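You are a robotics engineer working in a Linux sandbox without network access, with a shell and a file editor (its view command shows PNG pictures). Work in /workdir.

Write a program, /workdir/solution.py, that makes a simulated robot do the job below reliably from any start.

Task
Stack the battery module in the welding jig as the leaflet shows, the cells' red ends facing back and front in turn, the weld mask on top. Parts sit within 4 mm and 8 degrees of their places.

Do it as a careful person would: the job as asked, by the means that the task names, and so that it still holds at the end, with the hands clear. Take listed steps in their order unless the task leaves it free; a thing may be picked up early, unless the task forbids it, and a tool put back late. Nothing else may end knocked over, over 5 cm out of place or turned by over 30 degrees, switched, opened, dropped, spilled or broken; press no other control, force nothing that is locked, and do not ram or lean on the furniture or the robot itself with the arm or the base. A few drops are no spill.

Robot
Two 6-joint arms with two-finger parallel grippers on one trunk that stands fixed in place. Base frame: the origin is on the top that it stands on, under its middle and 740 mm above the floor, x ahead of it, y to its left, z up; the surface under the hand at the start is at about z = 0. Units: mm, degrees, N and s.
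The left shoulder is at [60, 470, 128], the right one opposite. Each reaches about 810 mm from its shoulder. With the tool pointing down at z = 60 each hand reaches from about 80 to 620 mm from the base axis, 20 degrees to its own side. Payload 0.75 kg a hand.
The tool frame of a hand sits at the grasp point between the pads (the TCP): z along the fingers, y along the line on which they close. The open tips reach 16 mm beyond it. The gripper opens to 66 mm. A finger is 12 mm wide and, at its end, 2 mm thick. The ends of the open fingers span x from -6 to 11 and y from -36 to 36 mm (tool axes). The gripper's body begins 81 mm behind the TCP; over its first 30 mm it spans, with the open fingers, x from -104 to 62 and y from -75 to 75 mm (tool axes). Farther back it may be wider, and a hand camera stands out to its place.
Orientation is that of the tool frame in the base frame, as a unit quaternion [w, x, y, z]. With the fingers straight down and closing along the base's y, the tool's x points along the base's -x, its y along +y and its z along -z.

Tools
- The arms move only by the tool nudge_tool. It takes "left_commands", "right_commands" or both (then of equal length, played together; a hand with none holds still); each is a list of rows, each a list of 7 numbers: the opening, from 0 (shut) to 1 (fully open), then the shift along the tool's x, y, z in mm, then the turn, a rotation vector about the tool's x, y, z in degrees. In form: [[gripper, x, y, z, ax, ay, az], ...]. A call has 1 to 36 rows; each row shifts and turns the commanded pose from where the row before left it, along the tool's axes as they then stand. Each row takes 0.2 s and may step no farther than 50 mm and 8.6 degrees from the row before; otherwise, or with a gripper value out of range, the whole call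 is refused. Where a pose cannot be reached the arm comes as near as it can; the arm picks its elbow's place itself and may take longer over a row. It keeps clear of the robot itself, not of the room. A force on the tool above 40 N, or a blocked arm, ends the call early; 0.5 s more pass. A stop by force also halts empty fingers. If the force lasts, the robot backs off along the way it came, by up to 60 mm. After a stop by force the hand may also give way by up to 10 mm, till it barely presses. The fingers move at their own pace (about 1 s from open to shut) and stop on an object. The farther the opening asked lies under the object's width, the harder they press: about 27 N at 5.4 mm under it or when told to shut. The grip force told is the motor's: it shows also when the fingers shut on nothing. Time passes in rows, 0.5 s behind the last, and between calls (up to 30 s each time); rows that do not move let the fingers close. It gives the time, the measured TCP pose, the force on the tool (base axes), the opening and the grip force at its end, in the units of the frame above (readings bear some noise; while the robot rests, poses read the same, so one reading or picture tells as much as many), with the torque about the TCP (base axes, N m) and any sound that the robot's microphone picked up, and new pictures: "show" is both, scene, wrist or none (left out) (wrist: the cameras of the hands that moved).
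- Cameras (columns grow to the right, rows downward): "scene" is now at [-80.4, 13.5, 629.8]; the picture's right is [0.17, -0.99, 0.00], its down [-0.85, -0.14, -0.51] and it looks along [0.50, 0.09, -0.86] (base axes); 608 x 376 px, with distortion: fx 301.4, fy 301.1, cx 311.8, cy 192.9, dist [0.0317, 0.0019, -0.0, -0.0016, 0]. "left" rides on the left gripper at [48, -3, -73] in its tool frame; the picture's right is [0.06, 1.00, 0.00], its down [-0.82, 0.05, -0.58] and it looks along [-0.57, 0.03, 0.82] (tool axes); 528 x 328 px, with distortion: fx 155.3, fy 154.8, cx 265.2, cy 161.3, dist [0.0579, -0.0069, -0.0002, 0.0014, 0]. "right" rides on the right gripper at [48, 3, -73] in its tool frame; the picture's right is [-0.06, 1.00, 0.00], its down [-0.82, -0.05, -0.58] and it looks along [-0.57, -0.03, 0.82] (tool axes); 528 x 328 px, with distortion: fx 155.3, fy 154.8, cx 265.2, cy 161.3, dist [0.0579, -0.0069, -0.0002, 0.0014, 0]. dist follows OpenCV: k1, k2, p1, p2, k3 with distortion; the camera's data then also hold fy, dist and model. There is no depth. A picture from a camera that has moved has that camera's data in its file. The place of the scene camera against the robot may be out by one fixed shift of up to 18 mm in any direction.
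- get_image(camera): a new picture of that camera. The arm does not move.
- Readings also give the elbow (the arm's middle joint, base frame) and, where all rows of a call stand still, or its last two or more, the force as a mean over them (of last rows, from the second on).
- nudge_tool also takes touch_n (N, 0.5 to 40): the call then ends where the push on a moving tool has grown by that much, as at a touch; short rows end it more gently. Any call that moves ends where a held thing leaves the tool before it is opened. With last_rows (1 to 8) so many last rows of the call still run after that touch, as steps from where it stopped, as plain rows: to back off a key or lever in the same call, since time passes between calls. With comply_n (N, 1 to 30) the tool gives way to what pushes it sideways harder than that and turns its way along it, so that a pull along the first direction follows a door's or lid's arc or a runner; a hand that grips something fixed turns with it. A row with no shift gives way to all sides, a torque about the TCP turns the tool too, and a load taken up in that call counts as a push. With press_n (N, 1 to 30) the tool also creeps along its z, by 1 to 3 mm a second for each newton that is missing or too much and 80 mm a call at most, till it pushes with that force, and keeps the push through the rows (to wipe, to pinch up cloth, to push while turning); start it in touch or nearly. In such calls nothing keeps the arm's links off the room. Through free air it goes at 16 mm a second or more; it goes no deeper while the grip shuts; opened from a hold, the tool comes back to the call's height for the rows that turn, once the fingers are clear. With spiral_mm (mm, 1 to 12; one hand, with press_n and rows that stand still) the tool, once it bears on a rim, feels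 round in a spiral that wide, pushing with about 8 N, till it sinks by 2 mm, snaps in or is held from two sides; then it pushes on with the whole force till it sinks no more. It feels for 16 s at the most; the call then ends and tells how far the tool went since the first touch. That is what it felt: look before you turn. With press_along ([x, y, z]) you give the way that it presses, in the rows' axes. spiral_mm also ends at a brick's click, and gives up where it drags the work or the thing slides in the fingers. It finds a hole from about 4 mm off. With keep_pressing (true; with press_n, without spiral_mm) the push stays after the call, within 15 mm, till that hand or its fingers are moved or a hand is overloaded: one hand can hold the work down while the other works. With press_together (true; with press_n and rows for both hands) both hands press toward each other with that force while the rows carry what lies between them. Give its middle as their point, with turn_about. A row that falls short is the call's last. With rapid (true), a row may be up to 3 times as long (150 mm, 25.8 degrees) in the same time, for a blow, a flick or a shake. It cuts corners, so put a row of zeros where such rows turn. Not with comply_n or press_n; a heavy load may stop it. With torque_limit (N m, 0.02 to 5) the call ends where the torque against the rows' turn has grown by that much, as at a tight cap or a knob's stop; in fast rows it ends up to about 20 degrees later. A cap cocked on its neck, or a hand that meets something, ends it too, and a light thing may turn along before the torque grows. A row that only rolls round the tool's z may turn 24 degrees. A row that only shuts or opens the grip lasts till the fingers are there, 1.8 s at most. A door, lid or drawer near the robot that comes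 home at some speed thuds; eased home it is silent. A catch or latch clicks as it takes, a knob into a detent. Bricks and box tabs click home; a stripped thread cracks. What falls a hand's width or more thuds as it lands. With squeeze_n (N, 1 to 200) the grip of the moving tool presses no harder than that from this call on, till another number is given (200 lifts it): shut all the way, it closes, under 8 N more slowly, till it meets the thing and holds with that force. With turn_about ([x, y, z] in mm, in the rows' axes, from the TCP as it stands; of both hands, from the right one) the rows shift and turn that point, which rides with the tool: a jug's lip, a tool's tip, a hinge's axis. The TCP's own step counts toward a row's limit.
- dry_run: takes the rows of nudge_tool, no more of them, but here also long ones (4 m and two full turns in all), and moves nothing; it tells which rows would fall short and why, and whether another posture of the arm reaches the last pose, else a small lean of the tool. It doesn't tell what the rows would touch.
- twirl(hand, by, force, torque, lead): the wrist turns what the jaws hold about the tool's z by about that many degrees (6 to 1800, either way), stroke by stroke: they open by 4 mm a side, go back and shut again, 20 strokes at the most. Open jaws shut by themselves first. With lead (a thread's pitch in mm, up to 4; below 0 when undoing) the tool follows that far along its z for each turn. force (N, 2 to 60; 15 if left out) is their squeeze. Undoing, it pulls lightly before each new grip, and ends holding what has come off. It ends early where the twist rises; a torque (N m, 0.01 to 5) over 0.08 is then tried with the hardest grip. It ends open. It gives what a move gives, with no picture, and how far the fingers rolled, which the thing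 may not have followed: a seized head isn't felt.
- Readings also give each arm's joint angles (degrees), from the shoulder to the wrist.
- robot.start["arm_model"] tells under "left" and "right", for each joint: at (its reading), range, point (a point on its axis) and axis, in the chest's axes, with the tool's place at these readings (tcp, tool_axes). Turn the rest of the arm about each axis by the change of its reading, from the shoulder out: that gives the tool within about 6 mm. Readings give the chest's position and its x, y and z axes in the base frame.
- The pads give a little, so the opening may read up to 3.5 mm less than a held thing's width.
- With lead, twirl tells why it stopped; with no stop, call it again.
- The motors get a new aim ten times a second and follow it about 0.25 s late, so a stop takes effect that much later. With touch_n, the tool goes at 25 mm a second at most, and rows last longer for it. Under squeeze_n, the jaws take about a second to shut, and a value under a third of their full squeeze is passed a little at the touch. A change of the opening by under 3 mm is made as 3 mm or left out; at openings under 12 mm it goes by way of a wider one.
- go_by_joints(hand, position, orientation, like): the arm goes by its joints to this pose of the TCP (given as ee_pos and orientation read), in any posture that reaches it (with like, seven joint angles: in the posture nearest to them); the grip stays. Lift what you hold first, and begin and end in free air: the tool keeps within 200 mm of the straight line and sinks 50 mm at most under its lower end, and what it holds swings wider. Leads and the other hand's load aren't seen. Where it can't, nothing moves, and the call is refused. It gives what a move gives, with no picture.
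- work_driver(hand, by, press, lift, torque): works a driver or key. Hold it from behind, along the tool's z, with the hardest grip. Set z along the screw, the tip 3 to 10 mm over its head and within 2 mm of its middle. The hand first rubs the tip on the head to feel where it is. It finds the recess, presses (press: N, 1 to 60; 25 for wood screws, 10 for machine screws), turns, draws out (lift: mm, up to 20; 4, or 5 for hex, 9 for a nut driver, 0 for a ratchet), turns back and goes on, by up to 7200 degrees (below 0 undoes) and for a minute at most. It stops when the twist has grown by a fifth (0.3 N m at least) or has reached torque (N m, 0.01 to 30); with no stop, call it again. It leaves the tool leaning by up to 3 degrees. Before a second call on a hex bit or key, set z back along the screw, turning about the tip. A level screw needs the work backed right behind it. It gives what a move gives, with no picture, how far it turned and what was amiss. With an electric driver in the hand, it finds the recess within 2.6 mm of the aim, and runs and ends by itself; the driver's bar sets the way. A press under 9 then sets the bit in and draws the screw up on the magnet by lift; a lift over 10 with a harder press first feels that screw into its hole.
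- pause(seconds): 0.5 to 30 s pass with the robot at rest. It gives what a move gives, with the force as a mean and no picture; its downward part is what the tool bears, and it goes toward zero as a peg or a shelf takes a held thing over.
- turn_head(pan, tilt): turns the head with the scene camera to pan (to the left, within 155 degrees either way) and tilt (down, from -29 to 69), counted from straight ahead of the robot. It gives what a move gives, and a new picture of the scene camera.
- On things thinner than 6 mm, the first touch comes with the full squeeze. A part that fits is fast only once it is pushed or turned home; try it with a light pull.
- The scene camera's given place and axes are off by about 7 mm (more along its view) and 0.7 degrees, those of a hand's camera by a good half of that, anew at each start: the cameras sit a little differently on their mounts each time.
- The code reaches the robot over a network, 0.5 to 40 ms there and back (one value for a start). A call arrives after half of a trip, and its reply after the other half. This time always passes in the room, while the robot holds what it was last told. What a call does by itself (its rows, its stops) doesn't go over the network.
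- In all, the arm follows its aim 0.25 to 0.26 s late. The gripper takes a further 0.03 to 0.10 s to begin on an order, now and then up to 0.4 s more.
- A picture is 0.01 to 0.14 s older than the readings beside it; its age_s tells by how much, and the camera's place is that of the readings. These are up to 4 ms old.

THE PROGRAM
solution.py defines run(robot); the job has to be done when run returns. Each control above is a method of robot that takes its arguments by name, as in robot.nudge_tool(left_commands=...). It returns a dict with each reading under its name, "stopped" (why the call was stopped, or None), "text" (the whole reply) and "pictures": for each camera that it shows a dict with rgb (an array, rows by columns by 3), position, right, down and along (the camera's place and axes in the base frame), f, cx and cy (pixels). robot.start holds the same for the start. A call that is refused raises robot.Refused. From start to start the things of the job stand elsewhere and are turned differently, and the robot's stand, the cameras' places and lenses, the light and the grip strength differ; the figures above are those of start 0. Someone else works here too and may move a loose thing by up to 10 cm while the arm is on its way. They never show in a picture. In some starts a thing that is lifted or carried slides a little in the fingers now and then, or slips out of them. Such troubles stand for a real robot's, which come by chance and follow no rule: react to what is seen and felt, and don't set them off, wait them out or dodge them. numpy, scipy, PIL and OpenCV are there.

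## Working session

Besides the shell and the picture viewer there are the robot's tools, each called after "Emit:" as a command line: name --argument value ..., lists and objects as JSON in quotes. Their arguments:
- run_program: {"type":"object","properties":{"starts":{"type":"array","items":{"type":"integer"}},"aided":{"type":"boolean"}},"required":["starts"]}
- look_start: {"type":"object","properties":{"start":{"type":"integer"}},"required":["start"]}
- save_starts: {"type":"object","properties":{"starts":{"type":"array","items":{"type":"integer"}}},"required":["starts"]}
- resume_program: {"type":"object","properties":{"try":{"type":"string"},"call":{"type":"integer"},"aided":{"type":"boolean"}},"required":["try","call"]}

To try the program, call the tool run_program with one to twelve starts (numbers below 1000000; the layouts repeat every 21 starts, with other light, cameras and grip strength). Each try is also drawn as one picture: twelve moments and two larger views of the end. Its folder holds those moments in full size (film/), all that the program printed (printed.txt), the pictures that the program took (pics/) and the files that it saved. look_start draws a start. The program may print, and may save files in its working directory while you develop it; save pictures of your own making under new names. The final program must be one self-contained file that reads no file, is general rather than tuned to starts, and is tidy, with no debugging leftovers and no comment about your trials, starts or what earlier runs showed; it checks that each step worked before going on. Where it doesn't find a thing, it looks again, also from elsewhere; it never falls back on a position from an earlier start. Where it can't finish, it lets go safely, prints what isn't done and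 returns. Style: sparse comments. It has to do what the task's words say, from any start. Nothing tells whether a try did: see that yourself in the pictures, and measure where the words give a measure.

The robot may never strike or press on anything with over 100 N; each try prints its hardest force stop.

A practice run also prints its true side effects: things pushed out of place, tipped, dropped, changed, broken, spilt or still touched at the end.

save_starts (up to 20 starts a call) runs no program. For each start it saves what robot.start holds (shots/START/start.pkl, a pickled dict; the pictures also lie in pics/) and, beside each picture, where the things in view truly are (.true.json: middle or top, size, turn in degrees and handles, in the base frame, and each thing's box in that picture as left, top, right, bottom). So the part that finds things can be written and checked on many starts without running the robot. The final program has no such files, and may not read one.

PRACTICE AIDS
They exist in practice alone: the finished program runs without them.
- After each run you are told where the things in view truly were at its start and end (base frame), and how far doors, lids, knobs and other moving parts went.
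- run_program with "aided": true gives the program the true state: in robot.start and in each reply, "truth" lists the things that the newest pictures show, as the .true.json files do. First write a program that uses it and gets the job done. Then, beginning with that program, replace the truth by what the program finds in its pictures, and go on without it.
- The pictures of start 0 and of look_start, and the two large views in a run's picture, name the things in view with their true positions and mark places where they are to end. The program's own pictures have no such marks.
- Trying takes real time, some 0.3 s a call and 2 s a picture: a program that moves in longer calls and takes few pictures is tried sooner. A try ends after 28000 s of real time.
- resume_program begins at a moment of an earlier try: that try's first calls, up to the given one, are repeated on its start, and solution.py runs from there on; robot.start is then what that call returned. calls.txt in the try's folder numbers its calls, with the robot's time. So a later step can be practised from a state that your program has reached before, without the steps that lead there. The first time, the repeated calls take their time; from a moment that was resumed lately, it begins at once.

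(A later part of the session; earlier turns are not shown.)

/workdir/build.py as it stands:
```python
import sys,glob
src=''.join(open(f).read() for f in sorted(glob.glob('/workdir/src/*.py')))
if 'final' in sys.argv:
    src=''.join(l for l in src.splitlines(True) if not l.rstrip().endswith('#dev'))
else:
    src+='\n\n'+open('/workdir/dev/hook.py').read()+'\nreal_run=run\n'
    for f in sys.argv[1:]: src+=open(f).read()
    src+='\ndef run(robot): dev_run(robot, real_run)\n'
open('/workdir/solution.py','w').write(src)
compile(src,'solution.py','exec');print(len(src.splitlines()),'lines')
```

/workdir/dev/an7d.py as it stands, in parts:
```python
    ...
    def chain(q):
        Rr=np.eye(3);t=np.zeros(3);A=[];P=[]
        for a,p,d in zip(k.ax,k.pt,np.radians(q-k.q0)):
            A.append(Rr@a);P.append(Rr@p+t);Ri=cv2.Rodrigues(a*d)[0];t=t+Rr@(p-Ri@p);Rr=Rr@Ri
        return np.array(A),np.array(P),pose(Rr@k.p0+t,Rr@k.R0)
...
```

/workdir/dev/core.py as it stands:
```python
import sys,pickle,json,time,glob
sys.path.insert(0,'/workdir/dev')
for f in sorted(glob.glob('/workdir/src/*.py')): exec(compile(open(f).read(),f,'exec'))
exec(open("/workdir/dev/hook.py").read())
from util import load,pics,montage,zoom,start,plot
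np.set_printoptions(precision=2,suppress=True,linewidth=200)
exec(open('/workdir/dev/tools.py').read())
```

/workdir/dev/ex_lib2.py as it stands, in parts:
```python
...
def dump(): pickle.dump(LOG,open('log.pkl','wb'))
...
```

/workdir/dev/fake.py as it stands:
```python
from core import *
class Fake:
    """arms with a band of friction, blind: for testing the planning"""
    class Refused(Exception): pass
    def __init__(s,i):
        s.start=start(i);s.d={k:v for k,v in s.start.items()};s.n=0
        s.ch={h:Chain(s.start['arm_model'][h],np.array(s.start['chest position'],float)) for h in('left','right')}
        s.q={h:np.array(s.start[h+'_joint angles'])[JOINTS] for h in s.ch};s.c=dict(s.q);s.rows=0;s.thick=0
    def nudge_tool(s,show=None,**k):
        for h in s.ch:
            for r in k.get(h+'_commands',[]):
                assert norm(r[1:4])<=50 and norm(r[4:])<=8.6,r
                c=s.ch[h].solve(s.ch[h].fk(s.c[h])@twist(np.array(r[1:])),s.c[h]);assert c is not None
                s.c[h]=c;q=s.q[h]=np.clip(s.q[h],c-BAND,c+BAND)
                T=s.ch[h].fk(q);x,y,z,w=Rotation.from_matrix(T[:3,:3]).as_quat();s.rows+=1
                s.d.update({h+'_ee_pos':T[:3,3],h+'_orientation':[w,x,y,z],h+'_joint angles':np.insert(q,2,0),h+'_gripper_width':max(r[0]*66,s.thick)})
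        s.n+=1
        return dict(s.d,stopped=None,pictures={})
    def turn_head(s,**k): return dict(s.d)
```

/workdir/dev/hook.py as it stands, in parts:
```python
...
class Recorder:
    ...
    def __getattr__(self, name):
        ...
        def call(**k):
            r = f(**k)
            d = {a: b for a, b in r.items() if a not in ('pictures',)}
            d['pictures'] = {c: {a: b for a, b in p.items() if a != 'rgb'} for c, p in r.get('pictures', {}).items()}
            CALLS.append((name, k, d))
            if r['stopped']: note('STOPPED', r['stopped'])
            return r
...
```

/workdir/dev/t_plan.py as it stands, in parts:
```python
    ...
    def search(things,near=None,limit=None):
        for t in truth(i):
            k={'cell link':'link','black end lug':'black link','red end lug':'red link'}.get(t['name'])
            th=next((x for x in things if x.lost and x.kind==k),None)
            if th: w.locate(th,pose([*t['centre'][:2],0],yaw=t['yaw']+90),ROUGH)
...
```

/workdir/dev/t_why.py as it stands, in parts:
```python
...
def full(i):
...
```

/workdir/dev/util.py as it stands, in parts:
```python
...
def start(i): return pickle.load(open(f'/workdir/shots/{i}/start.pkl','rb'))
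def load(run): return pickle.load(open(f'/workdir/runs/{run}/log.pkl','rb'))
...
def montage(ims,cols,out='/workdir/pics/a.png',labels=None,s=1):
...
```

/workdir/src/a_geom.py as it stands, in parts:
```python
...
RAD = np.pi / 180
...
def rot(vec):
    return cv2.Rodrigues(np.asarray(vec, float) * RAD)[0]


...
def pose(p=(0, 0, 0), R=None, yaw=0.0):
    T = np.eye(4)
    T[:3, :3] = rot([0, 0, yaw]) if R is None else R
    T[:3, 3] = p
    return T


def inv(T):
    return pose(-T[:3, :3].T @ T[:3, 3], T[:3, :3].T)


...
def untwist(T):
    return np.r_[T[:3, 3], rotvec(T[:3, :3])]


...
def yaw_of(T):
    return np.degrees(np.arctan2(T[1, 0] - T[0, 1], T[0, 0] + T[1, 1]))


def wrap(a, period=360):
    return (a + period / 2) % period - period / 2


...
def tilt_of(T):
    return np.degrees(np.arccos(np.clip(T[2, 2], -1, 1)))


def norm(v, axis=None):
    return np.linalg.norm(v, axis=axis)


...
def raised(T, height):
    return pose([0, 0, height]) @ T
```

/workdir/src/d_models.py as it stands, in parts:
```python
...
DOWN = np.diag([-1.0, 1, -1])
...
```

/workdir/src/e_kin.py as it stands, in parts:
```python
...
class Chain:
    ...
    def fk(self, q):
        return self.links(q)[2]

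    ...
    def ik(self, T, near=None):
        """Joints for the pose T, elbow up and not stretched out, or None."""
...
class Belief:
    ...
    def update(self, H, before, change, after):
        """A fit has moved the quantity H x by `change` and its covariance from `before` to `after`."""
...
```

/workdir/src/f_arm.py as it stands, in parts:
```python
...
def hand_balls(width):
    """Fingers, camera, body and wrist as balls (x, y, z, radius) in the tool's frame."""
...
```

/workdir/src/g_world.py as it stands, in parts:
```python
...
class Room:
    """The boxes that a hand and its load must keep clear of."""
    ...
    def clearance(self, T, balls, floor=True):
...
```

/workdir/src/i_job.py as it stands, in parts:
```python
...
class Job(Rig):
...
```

Emit:
run_program --starts '[22,25,26,27,28,29,42,44]'

```text
start 22: the program ran to its end; ended at 1153 s after 634 calls; force stops 3, the hardest at 52 N; side effects: none; picture: runs/017_start22/film.png
truly, at the start (base frame, mm): small battery cell middle [281.0, 269.0, 65.0], turned -89.0 degrees; small battery cell middle [282.0, 207.0, 65.0], turned -89.0 degrees; small battery cell middle [283.0, 145.0, 65.0], turned -89.0 degrees; small battery cell middle [385.0, 271.0, 65.0], turned -89.0 degrees; small battery cell middle [386.0, 209.0, 65.0], turned -89.0 degrees; small battery cell middle [387.0, 147.0, 65.0], turned -89.0 degrees; insulating plate middle [286.0, -350.0, 57.0], turned -78.0 degrees; insulating plate middle [294.0, -386.0, 57.0], turned -78.0 degrees; insulating plate middle [301.0, -421.0, 57.0], turned -78.0 degrees; insulating plate middle [309.0, -456.0, 57.0], turned -78.0 degrees; insulating plate middle [317.0, -491.0, 57.0], turned -78.0 degrees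; link carrier middle [191.0, -376.0, 7.0], turned -91.0 degrees; cell link middle [386.0, -35.0, 8.0], turned -144.0 degrees; cell link middle [342.0, -172.0, 8.0], turned -67.0 degrees; cell link middle [503.0, -391.0, 8.0], turned -136.0 degrees; cell link middle [110.0, -357.0, 8.0], turned 158.0 degrees
truly, at the end (base frame, mm): small battery cell middle [197.0, 0.0, 72.0], turned -90.0 degrees; small battery cell middle [198.0, -64.0, 72.0], turned -90.0 degrees; small battery cell middle [197.0, -31.0, 72.0], turned 90.0 degrees; small battery cell middle [198.0, -128.0, 72.0], turned -90.0 degrees; small battery cell middle [197.0, -97.0, 72.0], turned 90.0 degrees; small battery cell middle [198.0, -160.0, 72.0], turned 90.0 degrees; insulating plate middle [198.0, -112.0, 63.0], turned -90.0 degrees; insulating plate middle [198.0, -47.0, 63.0], turned -90.0 degrees; insulating plate middle [198.0, -15.0, 63.0], turned -90.0 degrees; insulating plate middle [199.0, -80.0, 63.0], turned -90.0 degrees; insulating plate middle [199.0, -144.0, 63.0], turned -90.0 degrees; link carrier middle [188.0, -390.0, 7.0], turned -94.0 degrees; cell link middle [386.0, -35.0, 8.0], turned -144.0 degrees; cell link middle [342.0, -172.0, 8.0], turned -67.0 degrees; cell link middle [503.0, -391.0, 8.0], turned -136.0 degrees; cell link middle [110.0, -357.0, 8.0], turned 158.0 degrees
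Stopped because the right arm stopped: right hand out of reach, approached as far as the arm can. Not placed: carrier, link, link, link, link, link, black link, red link, mask.
calls 634 wall 964 cpu 104

start 25: the program ran to its end; ended at 1446 s after 832 calls; force stops 0; side effects: none; picture: runs/017_start25/film.png
truly, at the start (base frame, mm): small battery cell middle [334.0, 304.0, 65.0], turned -102.0 degrees; small battery cell middle [321.0, 243.0, 65.0], turned -102.0 degrees; small battery cell middle [308.0, 183.0, 65.0], turned -102.0 degrees; small battery cell middle [436.0, 282.0, 65.0], turned -102.0 degrees; small battery cell middle [423.0, 222.0, 65.0], turned -102.0 degrees; small battery cell middle [410.0, 161.0, 65.0], turned -102.0 degrees; insulating plate middle [347.0, -229.0, 57.0], turned -79.0 degrees; insulating plate middle [354.0, -264.0, 57.0], turned -79.0 degrees; insulating plate middle [361.0, -299.0, 57.0], turned -79.0 degrees; insulating plate middle [368.0, -335.0, 57.0], turned -79.0 degrees; insulating plate middle [375.0, -370.0, 57.0], turned -79.0 degrees; link carrier middle [228.0, -343.0, 7.0], turned -92.0 degrees; cell link middle [456.0, -431.0, 8.0], turned -22.0 degrees; cell link middle [126.0, -231.0, 8.0], turned 127.0 degrees; cell link middle [282.0, -511.0, 8.0], turned 31.0 degrees; cell link middle [136.0, -53.0, 8.0], turned 89.0 degrees
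truly, at the end (base frame, mm): small battery cell middle [248.0, 51.0, 72.0], turned -90.0 degrees; small battery cell middle [248.0, -14.0, 72.0], turned -90.0 degrees; small battery cell middle [248.0, -78.0, 72.0], turned -90.0 degrees; small battery cell middle [248.0, 18.0, 72.0], turned 90.0 degrees; small battery cell middle [248.0, -47.0, 72.0], turned 90.0 degrees; small battery cell middle [248.0, -111.0, 72.0], turned 89.0 degrees; insulating plate middle [249.0, -94.0, 63.0], turned -90.0 degrees; insulating plate middle [248.0, -62.0, 63.0], turned -90.0 degrees; insulating plate middle [249.0, -30.0, 63.0], turned -90.0 degrees; insulating plate middle [249.0, 2.0, 63.0], turned -90.0 degrees; insulating plate middle [248.0, 35.0, 63.0], turned 90.0 degrees; link carrier middle [248.0, -30.0, 127.0], turned -90.0 degrees; cell link middle [230.0, -62.0, 132.0], turned 90.0 degrees; cell link middle [231.0, 3.0, 132.0], turned 89.0 degrees; black end lug middle [230.0, 67.0, 132.0], turned 91.0 degrees; red end lug middle [231.0, -126.0, 132.0], turned 90.0 degrees
calls 832 wall 1223 cpu 99

start 26: the program ran to its end; ended at 1512 s after 896 calls; force stops 0; side effects: none; picture: runs/017_start26/film.png
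truly, at the start (base frame, mm): small battery cell middle [341.0, 343.0, 65.0], turned -94.0 degrees; small battery cell middle [337.0, 281.0, 65.0], turned -94.0 degrees; small battery cell middle [333.0, 219.0, 65.0], turned -94.0 degrees; small battery cell middle [445.0, 337.0, 65.0], turned -94.0 degrees; small battery cell middle [441.0, 275.0, 65.0], turned -94.0 degrees; small battery cell middle [437.0, 213.0, 65.0], turned -94.0 degrees; insulating plate middle [396.0, -176.0, 57.0], turned -90.0 degrees; insulating plate middle [397.0, -212.0, 57.0], turned -90.0 degrees; insulating plate middle [397.0, -248.0, 57.0], turned -90.0 degrees; insulating plate middle [397.0, -284.0, 57.0], turned -90.0 degrees; insulating plate middle [397.0, -320.0, 57.0], turned -90.0 degrees; link carrier middle [113.0, -260.0, 7.0], turned -85.0 degrees; cell link middle [442.0, 49.0, 8.0], turned 142.0 degrees; cell link middle [132.0, 114.0, 8.0], turned -99.0 degrees; cell link middle [382.0, -35.0, 8.0], turned 141.0 degrees; cell link middle [418.0, -102.0, 8.0], turned -51.0 degrees
truly, at the end (base frame, mm): small battery cell middle [248.0, 100.0, 72.0], turned -90.0 degrees; small battery cell middle [248.0, 37.0, 72.0], turned -90.0 degrees; small battery cell middle [248.0, -28.0, 72.0], turned -90.0 degrees; small battery cell middle [248.0, 69.0, 72.0], turned 91.0 degrees; small battery cell middle [249.0, 4.0, 72.0], turned 90.0 degrees; small battery cell middle [249.0, -61.0, 72.0], turned 90.0 degrees; insulating plate middle [249.0, -45.0, 63.0], turned -90.0 degrees; insulating plate middle [248.0, -12.0, 63.0], turned -90.0 degrees; insulating plate middle [248.0, 85.0, 63.0], turned -90.0 degrees; link carrier middle [248.0, 20.0, 127.0], turned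 -90.0 degrees; cell link middle [230.0, 53.0, 132.0], turned -90.0 degrees; cell link middle [231.0, -11.0, 132.0], turned -90.0 degrees; black end lug middle [230.0, 116.0, 132.0], turned -90.0 degrees; red end lug middle [230.0, -76.0, 132.0], turned 91.0 degrees; weld mask middle [248.0, 20.0, 148.0], turned 90.0 degrees; foam cell tray middle [386.0, 279.0, 11.0], turned -94.0 degrees
calls 896 wall 1256 cpu 94

start 27: the program ran to its end; ended at 1371 s after 768 calls; force stops 0; side effects: none; picture: runs/017_start27/film.png
truly, at the start (base frame, mm): small battery cell middle [318.0, 310.0, 65.0], turned -85.0 degrees; small battery cell middle [323.0, 249.0, 65.0], turned -85.0 degrees; small battery cell middle [328.0, 187.0, 65.0], turned -85.0 degrees; small battery cell middle [421.0, 319.0, 65.0], turned -85.0 degrees; small battery cell middle [427.0, 258.0, 65.0], turned -85.0 degrees; small battery cell middle [432.0, 196.0, 65.0], turned -85.0 degrees; insulating plate middle [408.0, -236.0, 57.0], turned -77.0 degrees; insulating plate middle [416.0, -271.0, 57.0], turned -77.0 degrees; insulating plate middle [423.0, -306.0, 57.0], turned -77.0 degrees; insulating plate middle [431.0, -341.0, 57.0], turned -77.0 degrees; insulating plate middle [439.0, -376.0, 57.0], turned -77.0 degrees; link carrier middle [61.0, -275.0, 7.0], turned 88.0 degrees; cell link middle [146.0, -80.0, 8.0], turned -151.0 degrees; cell link middle [383.0, -18.0, 8.0], turned -57.0 degrees; cell link middle [345.0, -135.0, 8.0], turned -80.0 degrees; cell link middle [354.0, -552.0, 8.0], turned -128.0 degrees
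truly, at the end (base frame, mm): small battery cell middle [248.0, 50.0, 72.0], turned -90.0 degrees; small battery cell middle [248.0, -15.0, 72.0], turned -90.0 degrees; small battery cell middle [248.0, 19.0, 72.0], turned 90.0 degrees; small battery cell middle [248.0, -78.0, 72.0], turned -90.0 degrees; small battery cell middle [248.0, -46.0, 72.0], turned 90.0 degrees; small battery cell middle [248.0, -111.0, 72.0], turned 90.0 degrees; insulating plate middle [248.0, -94.0, 63.0], turned -90.0 degrees; insulating plate middle [248.0, -62.0, 63.0], turned -90.0 degrees; insulating plate middle [248.0, -30.0, 63.0], turned -90.0 degrees; insulating plate middle [248.0, 3.0, 63.0], turned -90.0 degrees; insulating plate middle [248.0, 34.0, 63.0], turned 90.0 degrees; link carrier middle [249.0, -29.0, 127.0], turned -90.0 degrees; cell link middle [231.0, -62.0, 132.0], turned 89.0 degrees; cell link middle [231.0, 3.0, 132.0], turned -90.0 degrees; cell link middle [267.0, -30.0, 132.0], turned 90.0 degrees; cell link middle [266.0, -95.0, 132.0], turned -90.0 degrees
calls 768 wall 1142 cpu 93

start 28: the program ran to its end; ended at 1913 s after 1092 calls; force stops 0; side effects: none; picture: runs/017_start28/film.png
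truly, at the start (base frame, mm): small battery cell middle [318.0, 434.0, 65.0], turned -91.0 degrees; small battery cell middle [317.0, 372.0, 65.0], turned -91.0 degrees; small battery cell middle [317.0, 310.0, 65.0], turned -91.0 degrees; small battery cell middle [422.0, 433.0, 65.0], turned -91.0 degrees; small battery cell middle [421.0, 371.0, 65.0], turned -91.0 degrees; small battery cell middle [421.0, 309.0, 65.0], turned -91.0 degrees; insulating plate middle [416.0, -117.0, 57.0], turned -85.0 degrees; insulating plate middle [419.0, -153.0, 57.0], turned -85.0 degrees; insulating plate middle [422.0, -189.0, 57.0], turned -85.0 degrees; insulating plate middle [426.0, -224.0, 57.0], turned -85.0 degrees; insulating plate middle [429.0, -260.0, 57.0], turned -85.0 degrees; link carrier middle [51.0, -242.0, 7.0], turned -98.0 degrees; cell link middle [400.0, -1.0, 8.0], turned 92.0 degrees; cell link middle [375.0, -446.0, 8.0], turned 170.0 degrees; cell link middle [389.0, 80.0, 8.0], turned 148.0 degrees; cell link middle [250.0, -163.0, 8.0], turned -36.0 degrees
truly, at the end (base frame, mm): small battery cell middle [249.0, 150.0, 72.0], turned -90.0 degrees; small battery cell middle [248.0, 85.0, 72.0], turned -90.0 degrees; small battery cell middle [248.0, 22.0, 72.0], turned -90.0 degrees; small battery cell middle [248.0, 118.0, 72.0], turned 90.0 degrees; small battery cell middle [248.0, 53.0, 72.0], turned 90.0 degrees; small battery cell middle [249.0, -11.0, 72.0], turned 90.0 degrees; insulating plate middle [248.0, 6.0, 63.0], turned -90.0 degrees; insulating plate middle [248.0, 37.0, 63.0], turned -90.0 degrees; insulating plate middle [248.0, 70.0, 63.0], turned -90.0 degrees; insulating plate middle [249.0, 102.0, 63.0], turned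 -90.0 degrees; insulating plate middle [249.0, 134.0, 63.0], turned -90.0 degrees; link carrier middle [248.0, 70.0, 127.0], turned -90.0 degrees; cell link middle [231.0, 101.0, 132.0], turned -89.0 degrees; cell link middle [231.0, 38.0, 132.0], turned -90.0 degrees; black end lug middle [231.0, 165.0, 132.0], turned 90.0 degrees; red end lug middle [230.0, -26.0, 132.0], turned -91.0 degrees
calls 1091 wall 1690 cpu 129

start 29: the program ran to its end; ended at 1956 s after 1211 calls; force stops 0; side effects: none; picture: runs/017_start29/film.png
truly, at the start (base frame, mm): small battery cell middle [320.0, 443.0, 65.0], turned -93.0 degrees; small battery cell middle [317.0, 381.0, 65.0], turned -93.0 degrees; small battery cell middle [314.0, 319.0, 65.0], turned -93.0 degrees; small battery cell middle [424.0, 438.0, 65.0], turned -93.0 degrees; small battery cell middle [421.0, 376.0, 65.0], turned -93.0 degrees; small battery cell middle [418.0, 314.0, 65.0], turned -93.0 degrees; insulating plate middle [362.0, -179.0, 57.0], turned -71.0 degrees; insulating plate middle [374.0, -213.0, 57.0], turned -71.0 degrees; insulating plate middle [386.0, -247.0, 57.0], turned -71.0 degrees; insulating plate middle [397.0, -281.0, 57.0], turned -71.0 degrees; insulating plate middle [409.0, -315.0, 57.0], turned -71.0 degrees; link carrier middle [213.0, -335.0, 7.0], turned 88.0 degrees; cell link middle [383.0, 76.0, 8.0], turned -180.0 degrees; cell link middle [417.0, 22.0, 8.0], turned 103.0 degrees; cell link middle [426.0, -393.0, 8.0], turned 164.0 degrees; cell link middle [357.0, -31.0, 8.0], turned 30.0 degrees
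truly, at the end (base frame, mm): small battery cell middle [248.0, 151.0, 72.0], turned -90.0 degrees; small battery cell middle [248.0, 86.0, 72.0], turned -90.0 degrees; small battery cell middle [248.0, 22.0, 72.0], turned -90.0 degrees; small battery cell middle [249.0, 118.0, 72.0], turned 90.0 degrees; small battery cell middle [248.0, 54.0, 72.0], turned 90.0 degrees; small battery cell middle [248.0, -10.0, 72.0], turned 90.0 degrees; insulating plate middle [247.0, 38.0, 63.0], turned 90.0 degrees; insulating plate middle [248.0, 70.0, 63.0], turned -90.0 degrees; insulating plate middle [248.0, 102.0, 63.0], turned -90.0 degrees; insulating plate middle [248.0, 134.0, 63.0], turned -90.0 degrees; link carrier middle [248.0, 71.0, 127.0], turned -90.0 degrees; cell link middle [231.0, 103.0, 132.0], turned -91.0 degrees; cell link middle [266.0, 6.0, 132.0], turned 90.0 degrees; cell link middle [231.0, 37.0, 132.0], turned -90.0 degrees; black end lug middle [230.0, 166.0, 132.0], turned -90.0 degrees; red end lug middle [231.0, -26.0, 132.0], turned -89.0 degrees
calls 1210 wall 1944 cpu 113

start 42: the program ran to its end; ended at 1458 s after 847 calls; force stops 0; side effects: none; picture: runs/017_start42/film.png
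truly, at the start (base frame, mm): small battery cell middle [363.0, 453.0, 65.0], turned -88.0 degrees; small battery cell middle [365.0, 391.0, 65.0], turned -88.0 degrees; small battery cell middle [368.0, 329.0, 65.0], turned -88.0 degrees; small battery cell middle [467.0, 457.0, 65.0], turned -88.0 degrees; small battery cell middle [469.0, 395.0, 65.0], turned -88.0 degrees; small battery cell middle [472.0, 333.0, 65.0], turned -88.0 degrees; insulating plate middle [412.0, -143.0, 57.0], turned -92.0 degrees; insulating plate middle [411.0, -179.0, 57.0], turned -92.0 degrees; insulating plate middle [410.0, -215.0, 57.0], turned -92.0 degrees; insulating plate middle [408.0, -251.0, 57.0], turned -92.0 degrees; insulating plate middle [407.0, -287.0, 57.0], turned -92.0 degrees; link carrier middle [169.0, -305.0, 7.0], turned -166.0 degrees; cell link middle [319.0, 43.0, 8.0], turned 73.0 degrees; cell link middle [434.0, 15.0, 8.0], turned -130.0 degrees; cell link middle [259.0, -181.0, 8.0], turned 126.0 degrees; cell link middle [417.0, -82.0, 8.0], turned 140.0 degrees
truly, at the end (base frame, mm): small battery cell middle [248.0, 151.0, 72.0], turned -90.0 degrees; small battery cell middle [248.0, 86.0, 72.0], turned -90.0 degrees; small battery cell middle [248.0, 21.0, 72.0], turned -90.0 degrees; small battery cell middle [248.0, 119.0, 72.0], turned 90.0 degrees; small battery cell middle [248.0, 53.0, 72.0], turned 90.0 degrees; small battery cell middle [249.0, -11.0, 72.0], turned 90.0 degrees; insulating plate middle [247.0, 6.0, 63.0], turned 90.0 degrees; insulating plate middle [249.0, 37.0, 63.0], turned -90.0 degrees; insulating plate middle [248.0, 70.0, 63.0], turned -90.0 degrees; insulating plate middle [247.0, 103.0, 63.0],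 turned 90.0 degrees; insulating plate middle [249.0, 134.0, 63.0], turned 90.0 degrees; link carrier middle [248.0, 70.0, 127.0], turned -90.0 degrees; cell link middle [231.0, 103.0, 132.0], turned -90.0 degrees; cell link middle [267.0, 134.0, 132.0], turned -90.0 degrees; cell link middle [267.0, 70.0, 132.0], turned 91.0 degrees; cell link middle [231.0, 37.0, 132.0], turned 90.0 degrees
Stopped because the left arm stopped: left hand out of reach, approached as far as the arm can. Not placed: black link, red link, mask.
calls 847 wall 1187 cpu 97

start 44: the program ran to its end; ended at 1542 s after 836 calls; force stops 0; side effects: none; picture: runs/017_start44/film.png
truly, at the start (base frame, mm): small battery cell middle [290.0, 306.0, 65.0], turned -87.0 degrees; small battery cell middle [293.0, 244.0, 65.0], turned -87.0 degrees; small battery cell middle [297.0, 182.0, 65.0], turned -87.0 degrees; small battery cell middle [394.0, 312.0, 65.0], turned -87.0 degrees; small battery cell middle [397.0, 250.0, 65.0], turned -87.0 degrees; small battery cell middle [401.0, 188.0, 65.0], turned -87.0 degrees; insulating plate middle [385.0, -238.0, 57.0], turned -93.0 degrees; insulating plate middle [384.0, -274.0, 57.0], turned -93.0 degrees; insulating plate middle [382.0, -310.0, 57.0], turned -93.0 degrees; insulating plate middle [380.0, -346.0, 57.0], turned -93.0 degrees; insulating plate middle [378.0, -382.0, 57.0], turned -93.0 degrees; link carrier middle [109.0, -287.0, 7.0], turned -37.0 degrees; cell link middle [65.0, 48.0, 8.0], turned 91.0 degrees; cell link middle [350.0, 19.0, 8.0], turned 35.0 degrees; cell link middle [55.0, -138.0, 8.0], turned -151.0 degrees; cell link middle [328.0, -57.0, 8.0], turned 162.0 degrees
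truly, at the end (base frame, mm): small battery cell middle [198.0, -79.0, 72.0], turned -90.0 degrees; small battery cell middle [198.0, 51.0, 72.0], turned -90.0 degrees; small battery cell middle [198.0, 18.0, 72.0], turned 90.0 degrees; small battery cell middle [197.0, -14.0, 72.0], turned -90.0 degrees; small battery cell middle [197.0, -46.0, 72.0], turned 90.0 degrees; small battery cell middle [198.0, -110.0, 72.0], turned 89.0 degrees; insulating plate middle [198.0, -95.0, 63.0], turned 90.0 degrees; insulating plate middle [198.0, -62.0, 63.0], turned 90.0 degrees; insulating plate middle [198.0, -30.0, 63.0], turned 90.0 degrees; insulating plate middle [197.0, 34.0, 63.0], turned 90.0 degrees; link carrier middle [199.0, -30.0, 127.0], turned -90.0 degrees; cell link middle [63.0, 45.0, 8.0], turned 96.0 degrees; cell link middle [180.0, 1.0, 132.0], turned -91.0 degrees; cell link middle [216.0, -30.0, 132.0], turned -90.0 degrees; cell link middle [216.0, -95.0, 132.0], turned -90.0 degrees; cell link middle [217.0, 34.0, 132.0], turned 89.0 degrees
Stopped because the left arm stopped: left hand out of reach, approached as far as the arm can. Not placed: link, black link, red link, mask.
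calls 836 wall 1216 cpu 110
```

```bash
cd /workdir; cat > dev/sum.sh <<'E'
# sum.sh prefix : troubles per run
for d in /workdir/runs/$1*; do echo "== $(basename $d) first carry at $(grep -m1 ' carry ' $d/notes.txt | cut -d' ' -f1), carries $(grep -c ' carry ' $d/notes.txt), re-entries $(grep ' entry ' $d/notes.txt | awk '$4>0' | wc -l), seats $(grep -c ' seat ' $d/notes.txt)"
grep -E "TROUBLE|shifted|Error|placed .* False" $d/notes.txt | sed -E 's/  +/ /g; s/\[ /[/g; s/ \]/]/g; s/TROUBLE/T/' | cut -c1-${W:-75} | awk '{printf "%s | ",$0} END{print ""}'; done
E
bash dev/sum.sh 017
```

```text
== 017_start22 first carry at 60, carries 21, re-entries 3, seats 19
539 T the right arm stopped: right hand out of reach, approached as far as  | 557 T the right arm stopped: stopped in row 3 (right hand): the force on th | 572 T the carrier is not where it should be | 601 T the right arm stopped: stopped in row 4 (right hand): the arm was blo | 612 T the carrier is not where it should be | 629 T the right arm stopped: right hand out of reach, approached as far as  | 631 T the right arm stopped: right hand out of reach, approached as far as  | 
== 017_start25 first carry at 58, carries 23, re-entries 1, seats 25
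139 shifted plate 0.43 0.63 [-2.2 -0.1 2.3 -0.4 -1.4 0.1] | 141 shifted plate 0.52 0.66 [-1.7 0.1 1.4 -0. -0.8 -0.] | 151 shifted plate 0.48 0.57 [-1.9 0.1 0.8 -0.6 -1.2 -0.1] | 222 shifted plate 0.72 0.77 [-0.7 0. 0.6 0.6 -0.7 -0.1] | 625 T the right arm stopped: right hand out of reach, approached as far as  | 669 shifted link 0.52 0.59 [1. 0. -2.3 -0.1 -9.7 -0.4] | 704 shifted link 0.34 0.41 [1.5 0. -2.9 -0.2 -4.9 0.5] | 813 shifted mask 0.31 0.52 [0.1 -0. 0.6 0.2 -5.3 0.2] | 
== 017_start26 first carry at 61, carries 23, re-entries 1, seats 22
138 shifted plate 0.51 0.70 [-0.5 -0.1 5.1 -0.2 0.6 -0.] | 171 shifted plate 0.49 0.70 [-0.2 -0.2 11.5 0. -0.3 0.1] | 244 shifted plate 0.63 0.72 [-0.3 -0. 0.2 0.6 -0.7 0.1] | 394 shifted cell 0.26 0.60 [1.1 0. 5.4 0.1 -0.5 0.] | 474 shifted cell 0.21 0.57 [-0.1 -0.1 6.6 -0.3 0.1 0.1] | 563 T a pose is out of reach | 584 T the right arm stopped: stopped in row 6 (right hand): the held thing  | 620 shifted carrier 0.43 0.52 [-0.2 -0.1 3.5 0. 0.7 -0.1] | 878 shifted mask 0.20 0.44 [-0.2 -0.1 3.4 0.2 -6.8 0.1] | 
== 017_start27 first carry at 49, carries 22, re-entries 2, seats 22
491 shifted carrier 0.20 0.58 [-0.2 -0. 0.7 -0.2 -7.7 0.6] | 664 shifted link 0.52 0.58 [1. -0. -1.5 0.3 -4.7 -0.1] | 692 shifted black link 0.22 0.58 [6.1 0.1 0.6 -0. -0.5 -0.3] | 
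== 017_start28 first carry at 52, carries 30, re-entries 4, seats 47
214 shifted plate 0.45 0.68 [0.9 0. 9.4 -0.1 -2.8 -0.1] | 214 T a pose is out of reach | 255 shifted plate 0.65 0.70 [0.4 -0.1 -0.6 0.6 0.9 0.] | 308 shifted plate 0.58 0.68 [0.5 -0.1 0.2 0.5 -1.9 0.1] | 533 shifted cell 0.27 0.63 [0. 0.1 4.9 -0.2 0.2 -0.1] | 618 T a pose is out of reach | 732 shifted link 0.32 0.61 [-1.1 -0. -0.8 -0. -4.6 0.1] | 827 shifted link 0.45 0.53 [2.5 -0.1 -1.2 0.2 -4.9 -0.5] | 905 shifted red link 0.42 0.48 [1.3 -0.2 -0.5 0.4 -1.7 -0.3] | 907 shifted red link 0.45 0.52 [2.1 0.1 -3.8 0.2 -9.8 -0.] | 907 T a move was refused: row 1 steps farther than a row can; nothing moved | 971 shifted red link 0.20 0.62 [-4.6 -0.3 4.7 0.1 -2.5 -0.] | 981 placed red link False [0. 0. 0. 0. 0. 0.] | 981 T the red link is not where it should be | 1031 T the left arm stopped: left hand out of reach, approached as far as t | 1039 T the left arm stopped: left hand out of reach, approached as far as t | 1047 T the left arm stopped: left hand out of reach, approached as far as t | 1056 T the left arm stopped: left hand out of reach, approached as far as t | 
== 017_start29 first carry at 60, carries 26, re-entries 16, seats 40
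258 shifted plate 0.60 0.66 [-3.5 0. 6.4 0.3 1. 0.1] | 724 shifted link 0.58 0.63 [-0.2 -0.2 -0.4 0. 4.5 -0.2] | 837 shifted link 0.36 0.44 [2.1 -0.1 -2.1 -0. -10.9 -0.] | 907 shifted red link 0.40 0.50 [1.1 0. -1.7 -0.1 -9. 0.2] | 907 T a move was refused: row 1 steps farther than a row can; nothing moved | 963 shifted red link 0.32 0.40 [1.8 -0. -3.1 -0.1 -10.9 0.2] | 986 shifted red link 0.38 0.51 [-1.1 -0. -0.8 0.1 -9.4 0.] | 1134 T the red link does not go in | 1141 shifted red link 0.51 0.59 [0.9 -0.1 1.7 -0.1 14.1 0.1] | 
== 017_start42 first carry at 53, carries 29, re-entries 1, seats 30
631 T a pose is out of reach | 688 shifted link 0.48 0.53 [1.5 -0.2 -2. 0.1 -5.1 0.2] | 824 T the left arm stopped: left hand out of reach, approached as far as th | 826 T the left arm stopped: stopped in row 1 (left hand): the arm was block | 830 T the left arm stopped: left hand out of reach, approached as far as th | 837 T the left arm stopped: left hand out of reach, approached as far as th | 840 T the left arm stopped: left hand out of reach, approached as far as th | 842 T the left arm stopped: left hand out of reach, approached as far as th | 844 T the left arm stopped: left hand out of reach, approached as far as th | 
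== 017_start44 first carry at 56, carries 27, re-entries 1, seats 18
75 shifted plate 0.42 0.54 [-0.7 0.1 6.8 -0.3 -0.3 -0.1] | 105 T the plate is not where it should be | 220 shifted plate 0.50 0.69 [0.1 0. 9.8 -0.5 0.1 0.1] | 265 shifted plate 0.66 0.73 [-3.4 -0.1 6. -0.7 3.8 0.6] | 297 T the cell is not where it should be | 355 shifted cell 0.21 0.64 [0.7 -0.1 22.1 0.2 0.1 -0.] | 515 shifted cell 0.25 0.64 [0.2 -0. 4.7 -0.1 -0.8 0.] | 615 shifted link 0.36 0.43 [2.1 -0.2 -2.5 0.2 -0.3 -0.4] | 820 T the left arm stopped: left hand out of reach, approached as far as th | 822 T the left arm stopped: left hand out of reach, approached as far as th | 824 T the left arm stopped: left hand out of reach, approached as far as th | 826 T the left arm stopped: left hand out of reach, approached as far as th | 828 T the left arm stopped: left hand out of reach, approached as far as th | 830 T the left arm stopped: left hand out of reach, approached as far as th | 832 T the left arm stopped: left hand out of reach, approached as far as th | 
```

```bash
cd /workdir/dev; cat > t_oor.py <<'E'
from core import *
for run in sys.argv[1:]:
    L=load(run);print(run)
    for a in L['arms']:
        n,k,d=L['calls'][a['call']-1]
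        why=d['stopped'] or next((key for key in d if 'out of reach' in key),None)
        if why: print(a['call'],a['hand'][0],len(k[a['hand']+'_commands']),'q',a['q'].round(),'cmd',a['command'].round(),untwist(a['tool'])[:3].round(),(why+' '+str(d.get(why,'')))[-110:])
E
python t_oor.py 017_start22 017_start25 017_start26 017_start28 017_start42 017_start44 | sed -E 's/  +/ /g; s/\[ /[/g; s/\. / /g; s/\.\]/]/g; s/out of reach, approached as far as the arm can/OOR/'; python - <<'E'
from core import *
L=load('017_start44');print(L['start']['arm_model']['left']['range']);print(L['calls'][819][2]['text'][-500:])
E
```

```text
017_start22
539 r 14 q [34 -30 151 2 58 -49] cmd [32 -31 153 1 58 -50] [196 -374 65] ed as far as the arm can row 13 (row 13: the arm would meet the robot's body; short by 3.0 mm and 0.0 degrees)
557 r 4 q [70 17 76 -2 95 -11] cmd [72 18 76 -0 91 -11] [212 -78 186] l passed its limit at 52 N (the readings are from after the stop); the commanded pose is now the measured one 
567 r 1 q [43 -17 152 -3 48 -35] cmd [43 -15 153 -3 47 -35] [195 -356 23] l passed its limit at 40 N (the readings are from after the stop); the commanded pose is now the measured one 
601 r 4 q [70 16 77 -2 94 -11] cmd [71 17 77 0 90 -11] [209 -77 185] stopped in row 4 (right hand): the arm was blocked; the commanded pose is now the measured one 
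607 r 5 q [41 -19 153 -2 48 -37] cmd [40 -17 154 -3 47 -38] [191 -364 23] l passed its limit at 44 N (the readings are from after the stop); the commanded pose is now the measured one 
629 r 5 q [37 -25 153 1 52 -43] cmd [37 -24 154 1 51 -42] [192 -372 40] ched as far as the arm can row 4 (row 4: the arm would meet the robot's body; short by 3.0 mm and 0.0 degrees)
631 r 5 q [38 -26 152 -4 58 -38] cmd [39 -27 151 -8 63 -36] [189 -388 49] ched as far as the arm can row 3 (row 3: the arm would meet the robot's body; short by 4.0 mm and 1.0 degrees)
017_start25
625 r 5 q [44 -20 153 19 61 41] cmd [44 -18 153 19 59 41] [117 -336 41] ched as far as the arm can row 4 (row 4: the arm would meet the robot's body; short by 4.0 mm and 0.0 degrees)
017_start26
584 r 8 q [79 -13 141 -1 51 162] cmd [79 -14 140 -1 52 162] [105 -250 51] stopped in row 6 (right hand): the held thing left the tool; the commanded pose is now the measured one 
017_start28
1031 l 6 q [21 -27 152 3 56 -80] cmd [21 -25 153 3 54 -81] [212 406 50] ched as far as the arm can row 5 (row 5: the arm would meet the robot's body; short by 3.0 mm and 0.0 degrees)
1039 l 6 q [18 -27 152 3 57 96] cmd [18 -25 154 3 54 96] [213 415 51] ched as far as the arm can row 4 (row 4: the arm would meet the robot's body; short by 3.0 mm and 0.0 degrees)
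1047 l 6 q [17 -28 153 2 57 -84] cmd [17 -25 154 3 55 -85] [213 419 51] ched as far as the arm can row 4 (row 4: the arm would meet the robot's body; short by 3.0 mm and 0.0 degrees)
1056 l 2 q [25 -26 152 3 56 -77] cmd [25 -24 153 3 54 -77] [208 395 50] ched as far as the arm can row 1 (row 1: the arm would meet the robot's body; short by 4.0 mm and 0.0 degrees)
017_start42
824 l 5 q [46 -28 151 7 65 31] cmd [47 -23 154 8 59 31] [147 353 62] ched as far as the arm can row 1 (row 1: the arm would meet the robot's body; short by 7.0 mm and 2.0 degrees)
826 l 5 q [46 -28 151 7 65 31] cmd [41 -18 147 12 71 23] [146 353 62] ow 1 (left hand): the arm was blocked (arm near the robot's body); the commanded pose is now the measured one 
830 l 4 q [38 -12 144 14 77 -161] cmd [39 -7 146 14 72 -163] [135 354 59] ched as far as the arm can row 2 (row 2: the arm would meet the robot's body; short by 9.0 mm and 1.0 degrees)
837 l 4 q [37 -6 145 15 70 16] cmd [37 -3 146 15 67 15] [143 352 32] ched as far as the arm can row 2 (row 2: the arm would meet the robot's body; short by 5.0 mm and 0.0 degrees)
840 l 7 q [38 -12 145 13 74 19] cmd [47 -28 151 8 66 31] [142 354 54] ched as far as the arm can row 3 (row 3: the arm would meet the robot's body; short by 2.0 mm and 5.0 degrees)
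842 l 4 q [38 -12 145 13 74 19] cmd [41 -20 147 11 71 23] [142 354 53] ched as far as the arm can row 2 (row 2: the arm would meet the robot's body; short by 2.0 mm and 3.0 degrees)
844 l 35 q [39 -14 143 14 80 -160] cmd [38 -12 144 14 77 -161] [133 354 72] ed as far as the arm can row 34 (row 34: the arm would meet the robot's body; short by 7.0 mm and 0.0 degrees)
017_start44
820 l 16 q [92 8 118 -6 34 -164] cmd [93 10 116 -6 33 -163] [61 70 52] ed as far as the arm can row 15 (row 15: the arm would meet the robot's body; short by 9.0 mm and 0.0 degrees)
822 l 1 q [92 8 118 -6 34 -164] cmd [93 10 116 -6 33 -163] [61 70 52] hed as far as the arm can row 1 (row 1: the arm would meet the robot's body; short by 14.0 mm and 1.0 degrees)
824 l 1 q [92 8 118 -6 33 -164] cmd [93 10 116 -6 33 -163] [61 69 53] hed as far as the arm can row 1 (row 1: the arm would meet the robot's body; short by 15.0 mm and 1.0 degrees)
826 l 1 q [92 8 118 -6 34 -164] cmd [93 10 116 -6 33 -163] [61 69 53] hed as far as the arm can row 1 (row 1: the arm would meet the robot's body; short by 14.0 mm and 1.0 degrees)
828 l 1 q [92 8 118 -6 33 -164] cmd [93 10 116 -6 33 -163] [62 69 53] hed as far as the arm can row 1 (row 1: the arm would meet the robot's body; short by 12.0 mm and 1.0 degrees)
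830 l 1 q [92 8 118 -6 33 -164] cmd [93 10 116 -6 33 -163] [61 68 53] hed as far as the arm can row 1 (row 1: the arm would meet the robot's body; short by 15.0 mm and 1.0 degrees)
832 l 1 q [92 8 118 -6 34 -164] cmd [93 10 116 -6 33 -163] [62 68 53] hed as far as the arm can row 1 (row 1: the arm would meet the robot's body; short by 13.0 mm and 1.0 degrees)
[[-175.0, 175.0], [-104.0, 70.0], [0.0, 0.0], [2.0, 178.0], [-175.0, 175.0], [-105.0, 126.0], [-175.0, 175.0]]
egrees)
right_ee_pos: [331.7, -481.4, 308.0]
right_orientation: [0.083, -0.015, 0.996, 0.0]
right_contact_force: [-2.4, 0.1, -1.3]
right_moment: [-0.01, 0.01, -0.02]
right_gripper_width: 15.9
right_grasp_force: 0.0
right_joint angles: [-2.8, -20.9, 0.0, 96.3, 0.5, 95.1, -4.5]
right_elbow: [9.0, -467.9, 430.0]
left joints allow a turn about the tool's z of: [0.0, -110.0]
chest position: [0.0, -0.1, 128.0]
chest axes: [[1.0, 0.0, 0.0], [0.0, 1.0, 0.0], [0.0, 0.0, 1.0]]
head pan, tilt: [-0.1, 58.0]
```

```bash
cd /workdir; cat > dev/x_dry.py <<'E'
def real_run(robot):
    job=Job(robot);job.world.belief.value[job.arms[0].flex]*=0
    arm=job.arms[0]
    def rows(poses):
        P=[arm.chain.fk(arm.q)]+poses
        return [[.4,*map(float,untwist(inv(a)@b))] for a,b in zip(P,P[1:])]
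    t=time.time()
    P=[pose([60+r*.707,470-r*.707,40],rot([0,0,-45])@DOWN) for r in (300,250,200,180,170,160,150,140,130,120,100,150,200,250)]
    r=robot.dry_run(left_commands=rows(P));print(time.time()-t,[k for k in r]);print(r['text'])
    P=[pose([x,y,40],rot([0,0,-90])@DOWN) for x,y in ((200,200),(150,100),(120,60),(100,60),(80,60),(60,60),(60,40),(150,150))]
    r=robot.dry_run(left_commands=rows(P));print(time.time()-t);print(r['text'])
E
sed -i "s/if r\['stopped'\]: note/if r.get('stopped'): note/" dev/hook.py; python build.py dev/x_dry.py
```

```text
1890 lines
```

Emit:
run_program --starts '[42]' --aided true

```text
start 42: the program ran to its end; ended at 0 s after 2 calls; force stops 0; side effects: none; picture: runs/018_start42/film.png
truly, at the start (base frame, mm): small battery cell middle [363.0, 453.0, 65.0], turned -88.0 degrees; small battery cell middle [365.0, 391.0, 65.0], turned -88.0 degrees; small battery cell middle [368.0, 329.0, 65.0], turned -88.0 degrees; small battery cell middle [467.0, 457.0, 65.0], turned -88.0 degrees; small battery cell middle [469.0, 395.0, 65.0], turned -88.0 degrees; small battery cell middle [472.0, 333.0, 65.0], turned -88.0 degrees; insulating plate middle [412.0, -143.0, 57.0], turned -92.0 degrees; insulating plate middle [411.0, -179.0, 57.0], turned -92.0 degrees; insulating plate middle [410.0, -215.0, 57.0], turned -92.0 degrees; insulating plate middle [408.0, -251.0, 57.0], turned -92.0 degrees; insulating plate middle [407.0, -287.0, 57.0], turned -92.0 degrees; link carrier middle [169.0, -305.0, 7.0], turned -166.0 degrees; cell link middle [319.0, 43.0, 8.0], turned 73.0 degrees; cell link middle [434.0, 15.0, 8.0], turned -130.0 degrees; cell link middle [259.0, -181.0, 8.0],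 turned 126.0 degrees; cell link middle [417.0, -82.0, 8.0], turned 140.0 degrees
truly, at the end (base frame, mm): small battery cell middle [363.0, 453.0, 65.0], turned -88.0 degrees; small battery cell middle [365.0, 391.0, 65.0], turned -88.0 degrees; small battery cell middle [368.0, 329.0, 65.0], turned -88.0 degrees; small battery cell middle [467.0, 457.0, 65.0], turned -88.0 degrees; small battery cell middle [469.0, 395.0, 65.0], turned -88.0 degrees; small battery cell middle [472.0, 333.0, 65.0], turned -88.0 degrees; insulating plate middle [412.0, -143.0, 57.0], turned -92.0 degrees; insulating plate middle [411.0, -179.0, 57.0], turned -92.0 degrees; insulating plate middle [410.0, -215.0, 57.0], turned -92.0 degrees; insulating plate middle [408.0, -251.0, 57.0], turned -92.0 degrees; insulating plate middle [407.0, -287.0, 57.0], turned -92.0 degrees; link carrier middle [169.0, -305.0, 7.0], turned -166.0 degrees; cell link middle [319.0, 43.0, 8.0], turned 73.0 degrees; cell link middle [434.0, 15.0, 8.0], turned -130.0 degrees; cell link middle [259.0, -181.0, 8.0], turned 126.0 degrees; cell link middle [417.0, -82.0, 8.0], turned 140.0 degrees
0.2407701015472412 ['stopped', 'text', 'left hand would fall short', 'truth', 'pictures']
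left hand would fall short: row 10, 11 (row 10: the arm would meet the robot's body; short by 9.0 mm and 0.0 degrees; another posture of the arm reaches the last pose)
0.3850080966949463
left hand would fall short: row 7 (row 7: the arm would meet the robot's body; short by 21.0 mm and 0.0 degrees; another posture of the arm reaches the last pose)
calls 2 wall 0 cpu 0
```

```bash
cd /workdir; cat > dev/x_dry.py <<'E'
import re
def real_run(robot):
    job=Job(robot);out=[];rng=np.random.default_rng(1);room=Room(job.world)
    t=time.time()
    while len(out)<1400 and time.time()-t<900:
        arm=job.arms[int(rng.random()<.25)];side=np.sign(arm.shoulder[1]);mast=rng.random()<.4
        centre=np.array([0,0,0.]) if mast else np.r_[arm.shoulder[:2],0]
        az=side*rng.uniform(-50,120) if mast else -side*rng.uniform(-30,115)
        u=np.array([np.cos(az*RAD),np.sin(az*RAD),0]);z=rng.choice([rng.uniform(15,70),rng.uniform(15,220)])
        R=rot([0,0,rng.uniform(0,360)])@rot([rng.choice([0,rng.uniform(-14,14)]),rng.choice([0,rng.uniform(-35,35),rng.uniform(-35,35)]),0])@DOWN
        w=rng.choice([16,24,40,66]);B=hand_balls(w)
        r=next((r for r in range(40,330,5) if room.clearance(pose(centre+u*r+[0,0,z],R),B,False)>=39.9),None)
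        if r is None: continue
        r+=15;P=[pose(centre+u*(r-3*k)+[0,0,z],R) for k in range(31)]
        q=arm.chain.ik(P[0])
        if q is None: continue
        Q=[q]
        for T in P[1:]:
            q=arm.chain.ik(T,Q[-1])
            if q is None: break
            Q.append(q)
        if len(Q)<8: continue
        up=arm.chain.ik(raised(P[0],80),Q[0])
        if up is None: continue
        way=[arm.q+(up-arm.q)*s for s in (.25,.5,.75,1)]
        Ps=[arm.chain.fk(q) for q in [arm.q,*way,*Q]]
        rows=[[w/66,*map(float,untwist(inv(a)@b))] for a,b in zip(Ps,Ps[1:])]
        try: text=robot.inner.dry_run(**{arm.hand+'_commands':rows})['text']
        except robot.Refused as e: continue
        out.append(dict(hand=arm.hand,mast=mast,w=w,Q=np.array(Q),text=text))
    pickle.dump(out,open('dry.pkl','wb'));print(len(out))
E
python build.py dev/x_dry.py
```

```text
1910 lines
```

Emit:
run_program --starts '[42]' --aided true

```text
start 42: the program ran to its end; ended at 61 s after 1400 calls; force stops 0; side effects: none; picture: runs/019_start42/film.png
truly, at the start (base frame, mm): small battery cell middle [363.0, 453.0, 65.0], turned -88.0 degrees; small battery cell middle [365.0, 391.0, 65.0], turned -88.0 degrees; small battery cell middle [368.0, 329.0, 65.0], turned -88.0 degrees; small battery cell middle [467.0, 457.0, 65.0], turned -88.0 degrees; small battery cell middle [469.0, 395.0, 65.0], turned -88.0 degrees; small battery cell middle [472.0, 333.0, 65.0], turned -88.0 degrees; insulating plate middle [412.0, -143.0, 57.0], turned -92.0 degrees; insulating plate middle [411.0, -179.0, 57.0], turned -92.0 degrees; insulating plate middle [410.0, -215.0, 57.0], turned -92.0 degrees; insulating plate middle [408.0, -251.0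, 57.0], turned -92.0 degrees; insulating plate middle [407.0, -287.0, 57.0], turned -92.0 degrees; link carrier middle [169.0, -305.0, 7.0], turned -166.0 degrees; cell link middle [319.0, 43.0, 8.0], turned 73.0 degrees; cell link middle [434.0, 15.0, 8.0], turned -130.0 degrees; cell link middle [259.0, -181.0, 8.0], turned 126.0 degrees; cell link middle [417.0, -82.0, 8.0], turned 140.0 degrees
truly, at the end (base frame, mm): small battery cell middle [363.0, 453.0, 65.0], turned -88.0 degrees; small battery cell middle [365.0, 391.0, 65.0], turned -88.0 degrees; small battery cell middle [368.0, 329.0, 65.0], turned -88.0 degrees; small battery cell middle [467.0, 457.0, 65.0], turned -88.0 degrees; small battery cell middle [469.0, 395.0, 65.0], turned -88.0 degrees; small battery cell middle [472.0, 333.0, 65.0], turned -88.0 degrees; insulating plate middle [412.0, -143.0, 57.0], turned -92.0 degrees; insulating plate middle [411.0, -179.0, 57.0], turned -92.0 degrees; insulating plate middle [410.0, -215.0, 57.0], turned -92.0 degrees; insulating plate middle [408.0, -251.0, 57.0], turned -92.0 degrees; insulating plate middle [407.0, -287.0, 57.0], turned -92.0 degrees; link carrier middle [169.0, -305.0, 7.0], turned -166.0 degrees; cell link middle [319.0, 43.0, 8.0], turned 73.0 degrees; cell link middle [434.0, 15.0, 8.0], turned -130.0 degrees; cell link middle [259.0, -181.0, 8.0], turned 126.0 degrees; cell link middle [417.0, -82.0, 8.0], turned 140.0 degrees
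1400
calls 0 wall 400 cpu 43
```

```bash
cd /workdir/dev; cat > t_dry.py <<'E'
from fake import *
import re,collections
D=pickle.load(open('../runs/019_start42/dry.pkl','rb'));L=load('019_start42')
r=Fake(0);r.start.update({k:v for k,v in L['start'].items() if k!='pictures'});job=Job(r);room=Room(job.world)
why=collections.Counter();S=[]
for d in D:
    m=re.search(r'short: row ([\d, ]+)[^(]*\(row (\d+): ([^;]*);(?: short by ([\d.]+) mm)?',d['text'])
    arm=job.arms[d['hand']=='right']
    if not m: why['ok' if 'short' not in d['text'] else d['text'][:150]]+=1;d['k']=None;continue
    k=int(m[2])-5;why[m[3],k<=0]+=1;d['k']=k
    if k>0 and 'body' in m[3]:
        d['q']=d['Q'][k];d['T']=arm.chain.fk(d['q']);d['short']=float(m[4] or 0);d['arm']=arm;S.append(d)
if __name__=='__main__':
  print(why)
  for mast in (0,1):
    G=np.array([room.clearance(d['T'],hand_balls(d['w']),False) for d in S if d['mast']==mast]);print(mast,len(G),np.percentile(G,[0,2,10,25,50,75,90,98,100]))
    for w in (16,24,40,66): print(w,np.percentile([room.clearance(d['T'],hand_balls(24),False) for d in S if d['mast']==mast and d['w']==w],[10,50,90]))
  print(np.percentile([d['short'] for d in S],[0,10,50,90,100]))
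  ims=[]
  for mast in (0,1):
    X=[d for d in S if d['mast']==mast]
    im=np.full((500,700,3),255,'uint8')
    for d in X:
        c=np.zeros(3) if mast else np.r_[d['arm'].shoulder[:2],0]
        B=hand_balls(d['w']);g=[room.clearance(d['T'],B[i:i+1],False) for i in range(0,len(B))] if 0 else None
        p=d['T'][:3,3]-c;yaw=wrap(yaw_of(d['T']@pose(R=DOWN))-np.degrees(np.arctan2(p[1],p[0])))
        if tilt_of(d['T']@pose(R=DOWN))<14 and p[2]<70: cv2.circle(im,(int(350+yaw*1.9),int(500-2*norm(p[:2]))),3,(255,0,0) if d['hand']=='left' else (0,0,255),-1)
    ims.append(im)
  montage(ims,2)
E
python t_dry.py
```

```text
Counter({("the arm would meet the robot's body", False): 922, 'ok': 420, ('the arm would meet the other arm', True): 53, ("the arm would meet the robot's body", True): 5})
0 743 [-27.34 -20.48 -12.26  -1.12  10.02  19.3   27.51  35.42  40.  ]
16 [-11.98  10.05  25.7 ]
24 [-12.48   8.27  25.67]
40 [-10.53   8.31  29.19]
66 [-12.16  14.73  30.12]
1 179 [-33.39 -28.77 -23.7  -18.79 -13.54  -7.56   2.54  10.94  15.98]
16 [-24.21 -14.17   2.38]
24 [-22.24 -12.21   5.2 ]
40 [-23.52 -15.1    1.55]
66 [-23.41 -12.03   0.32]
[3. 3. 4. 6. 6.]
```

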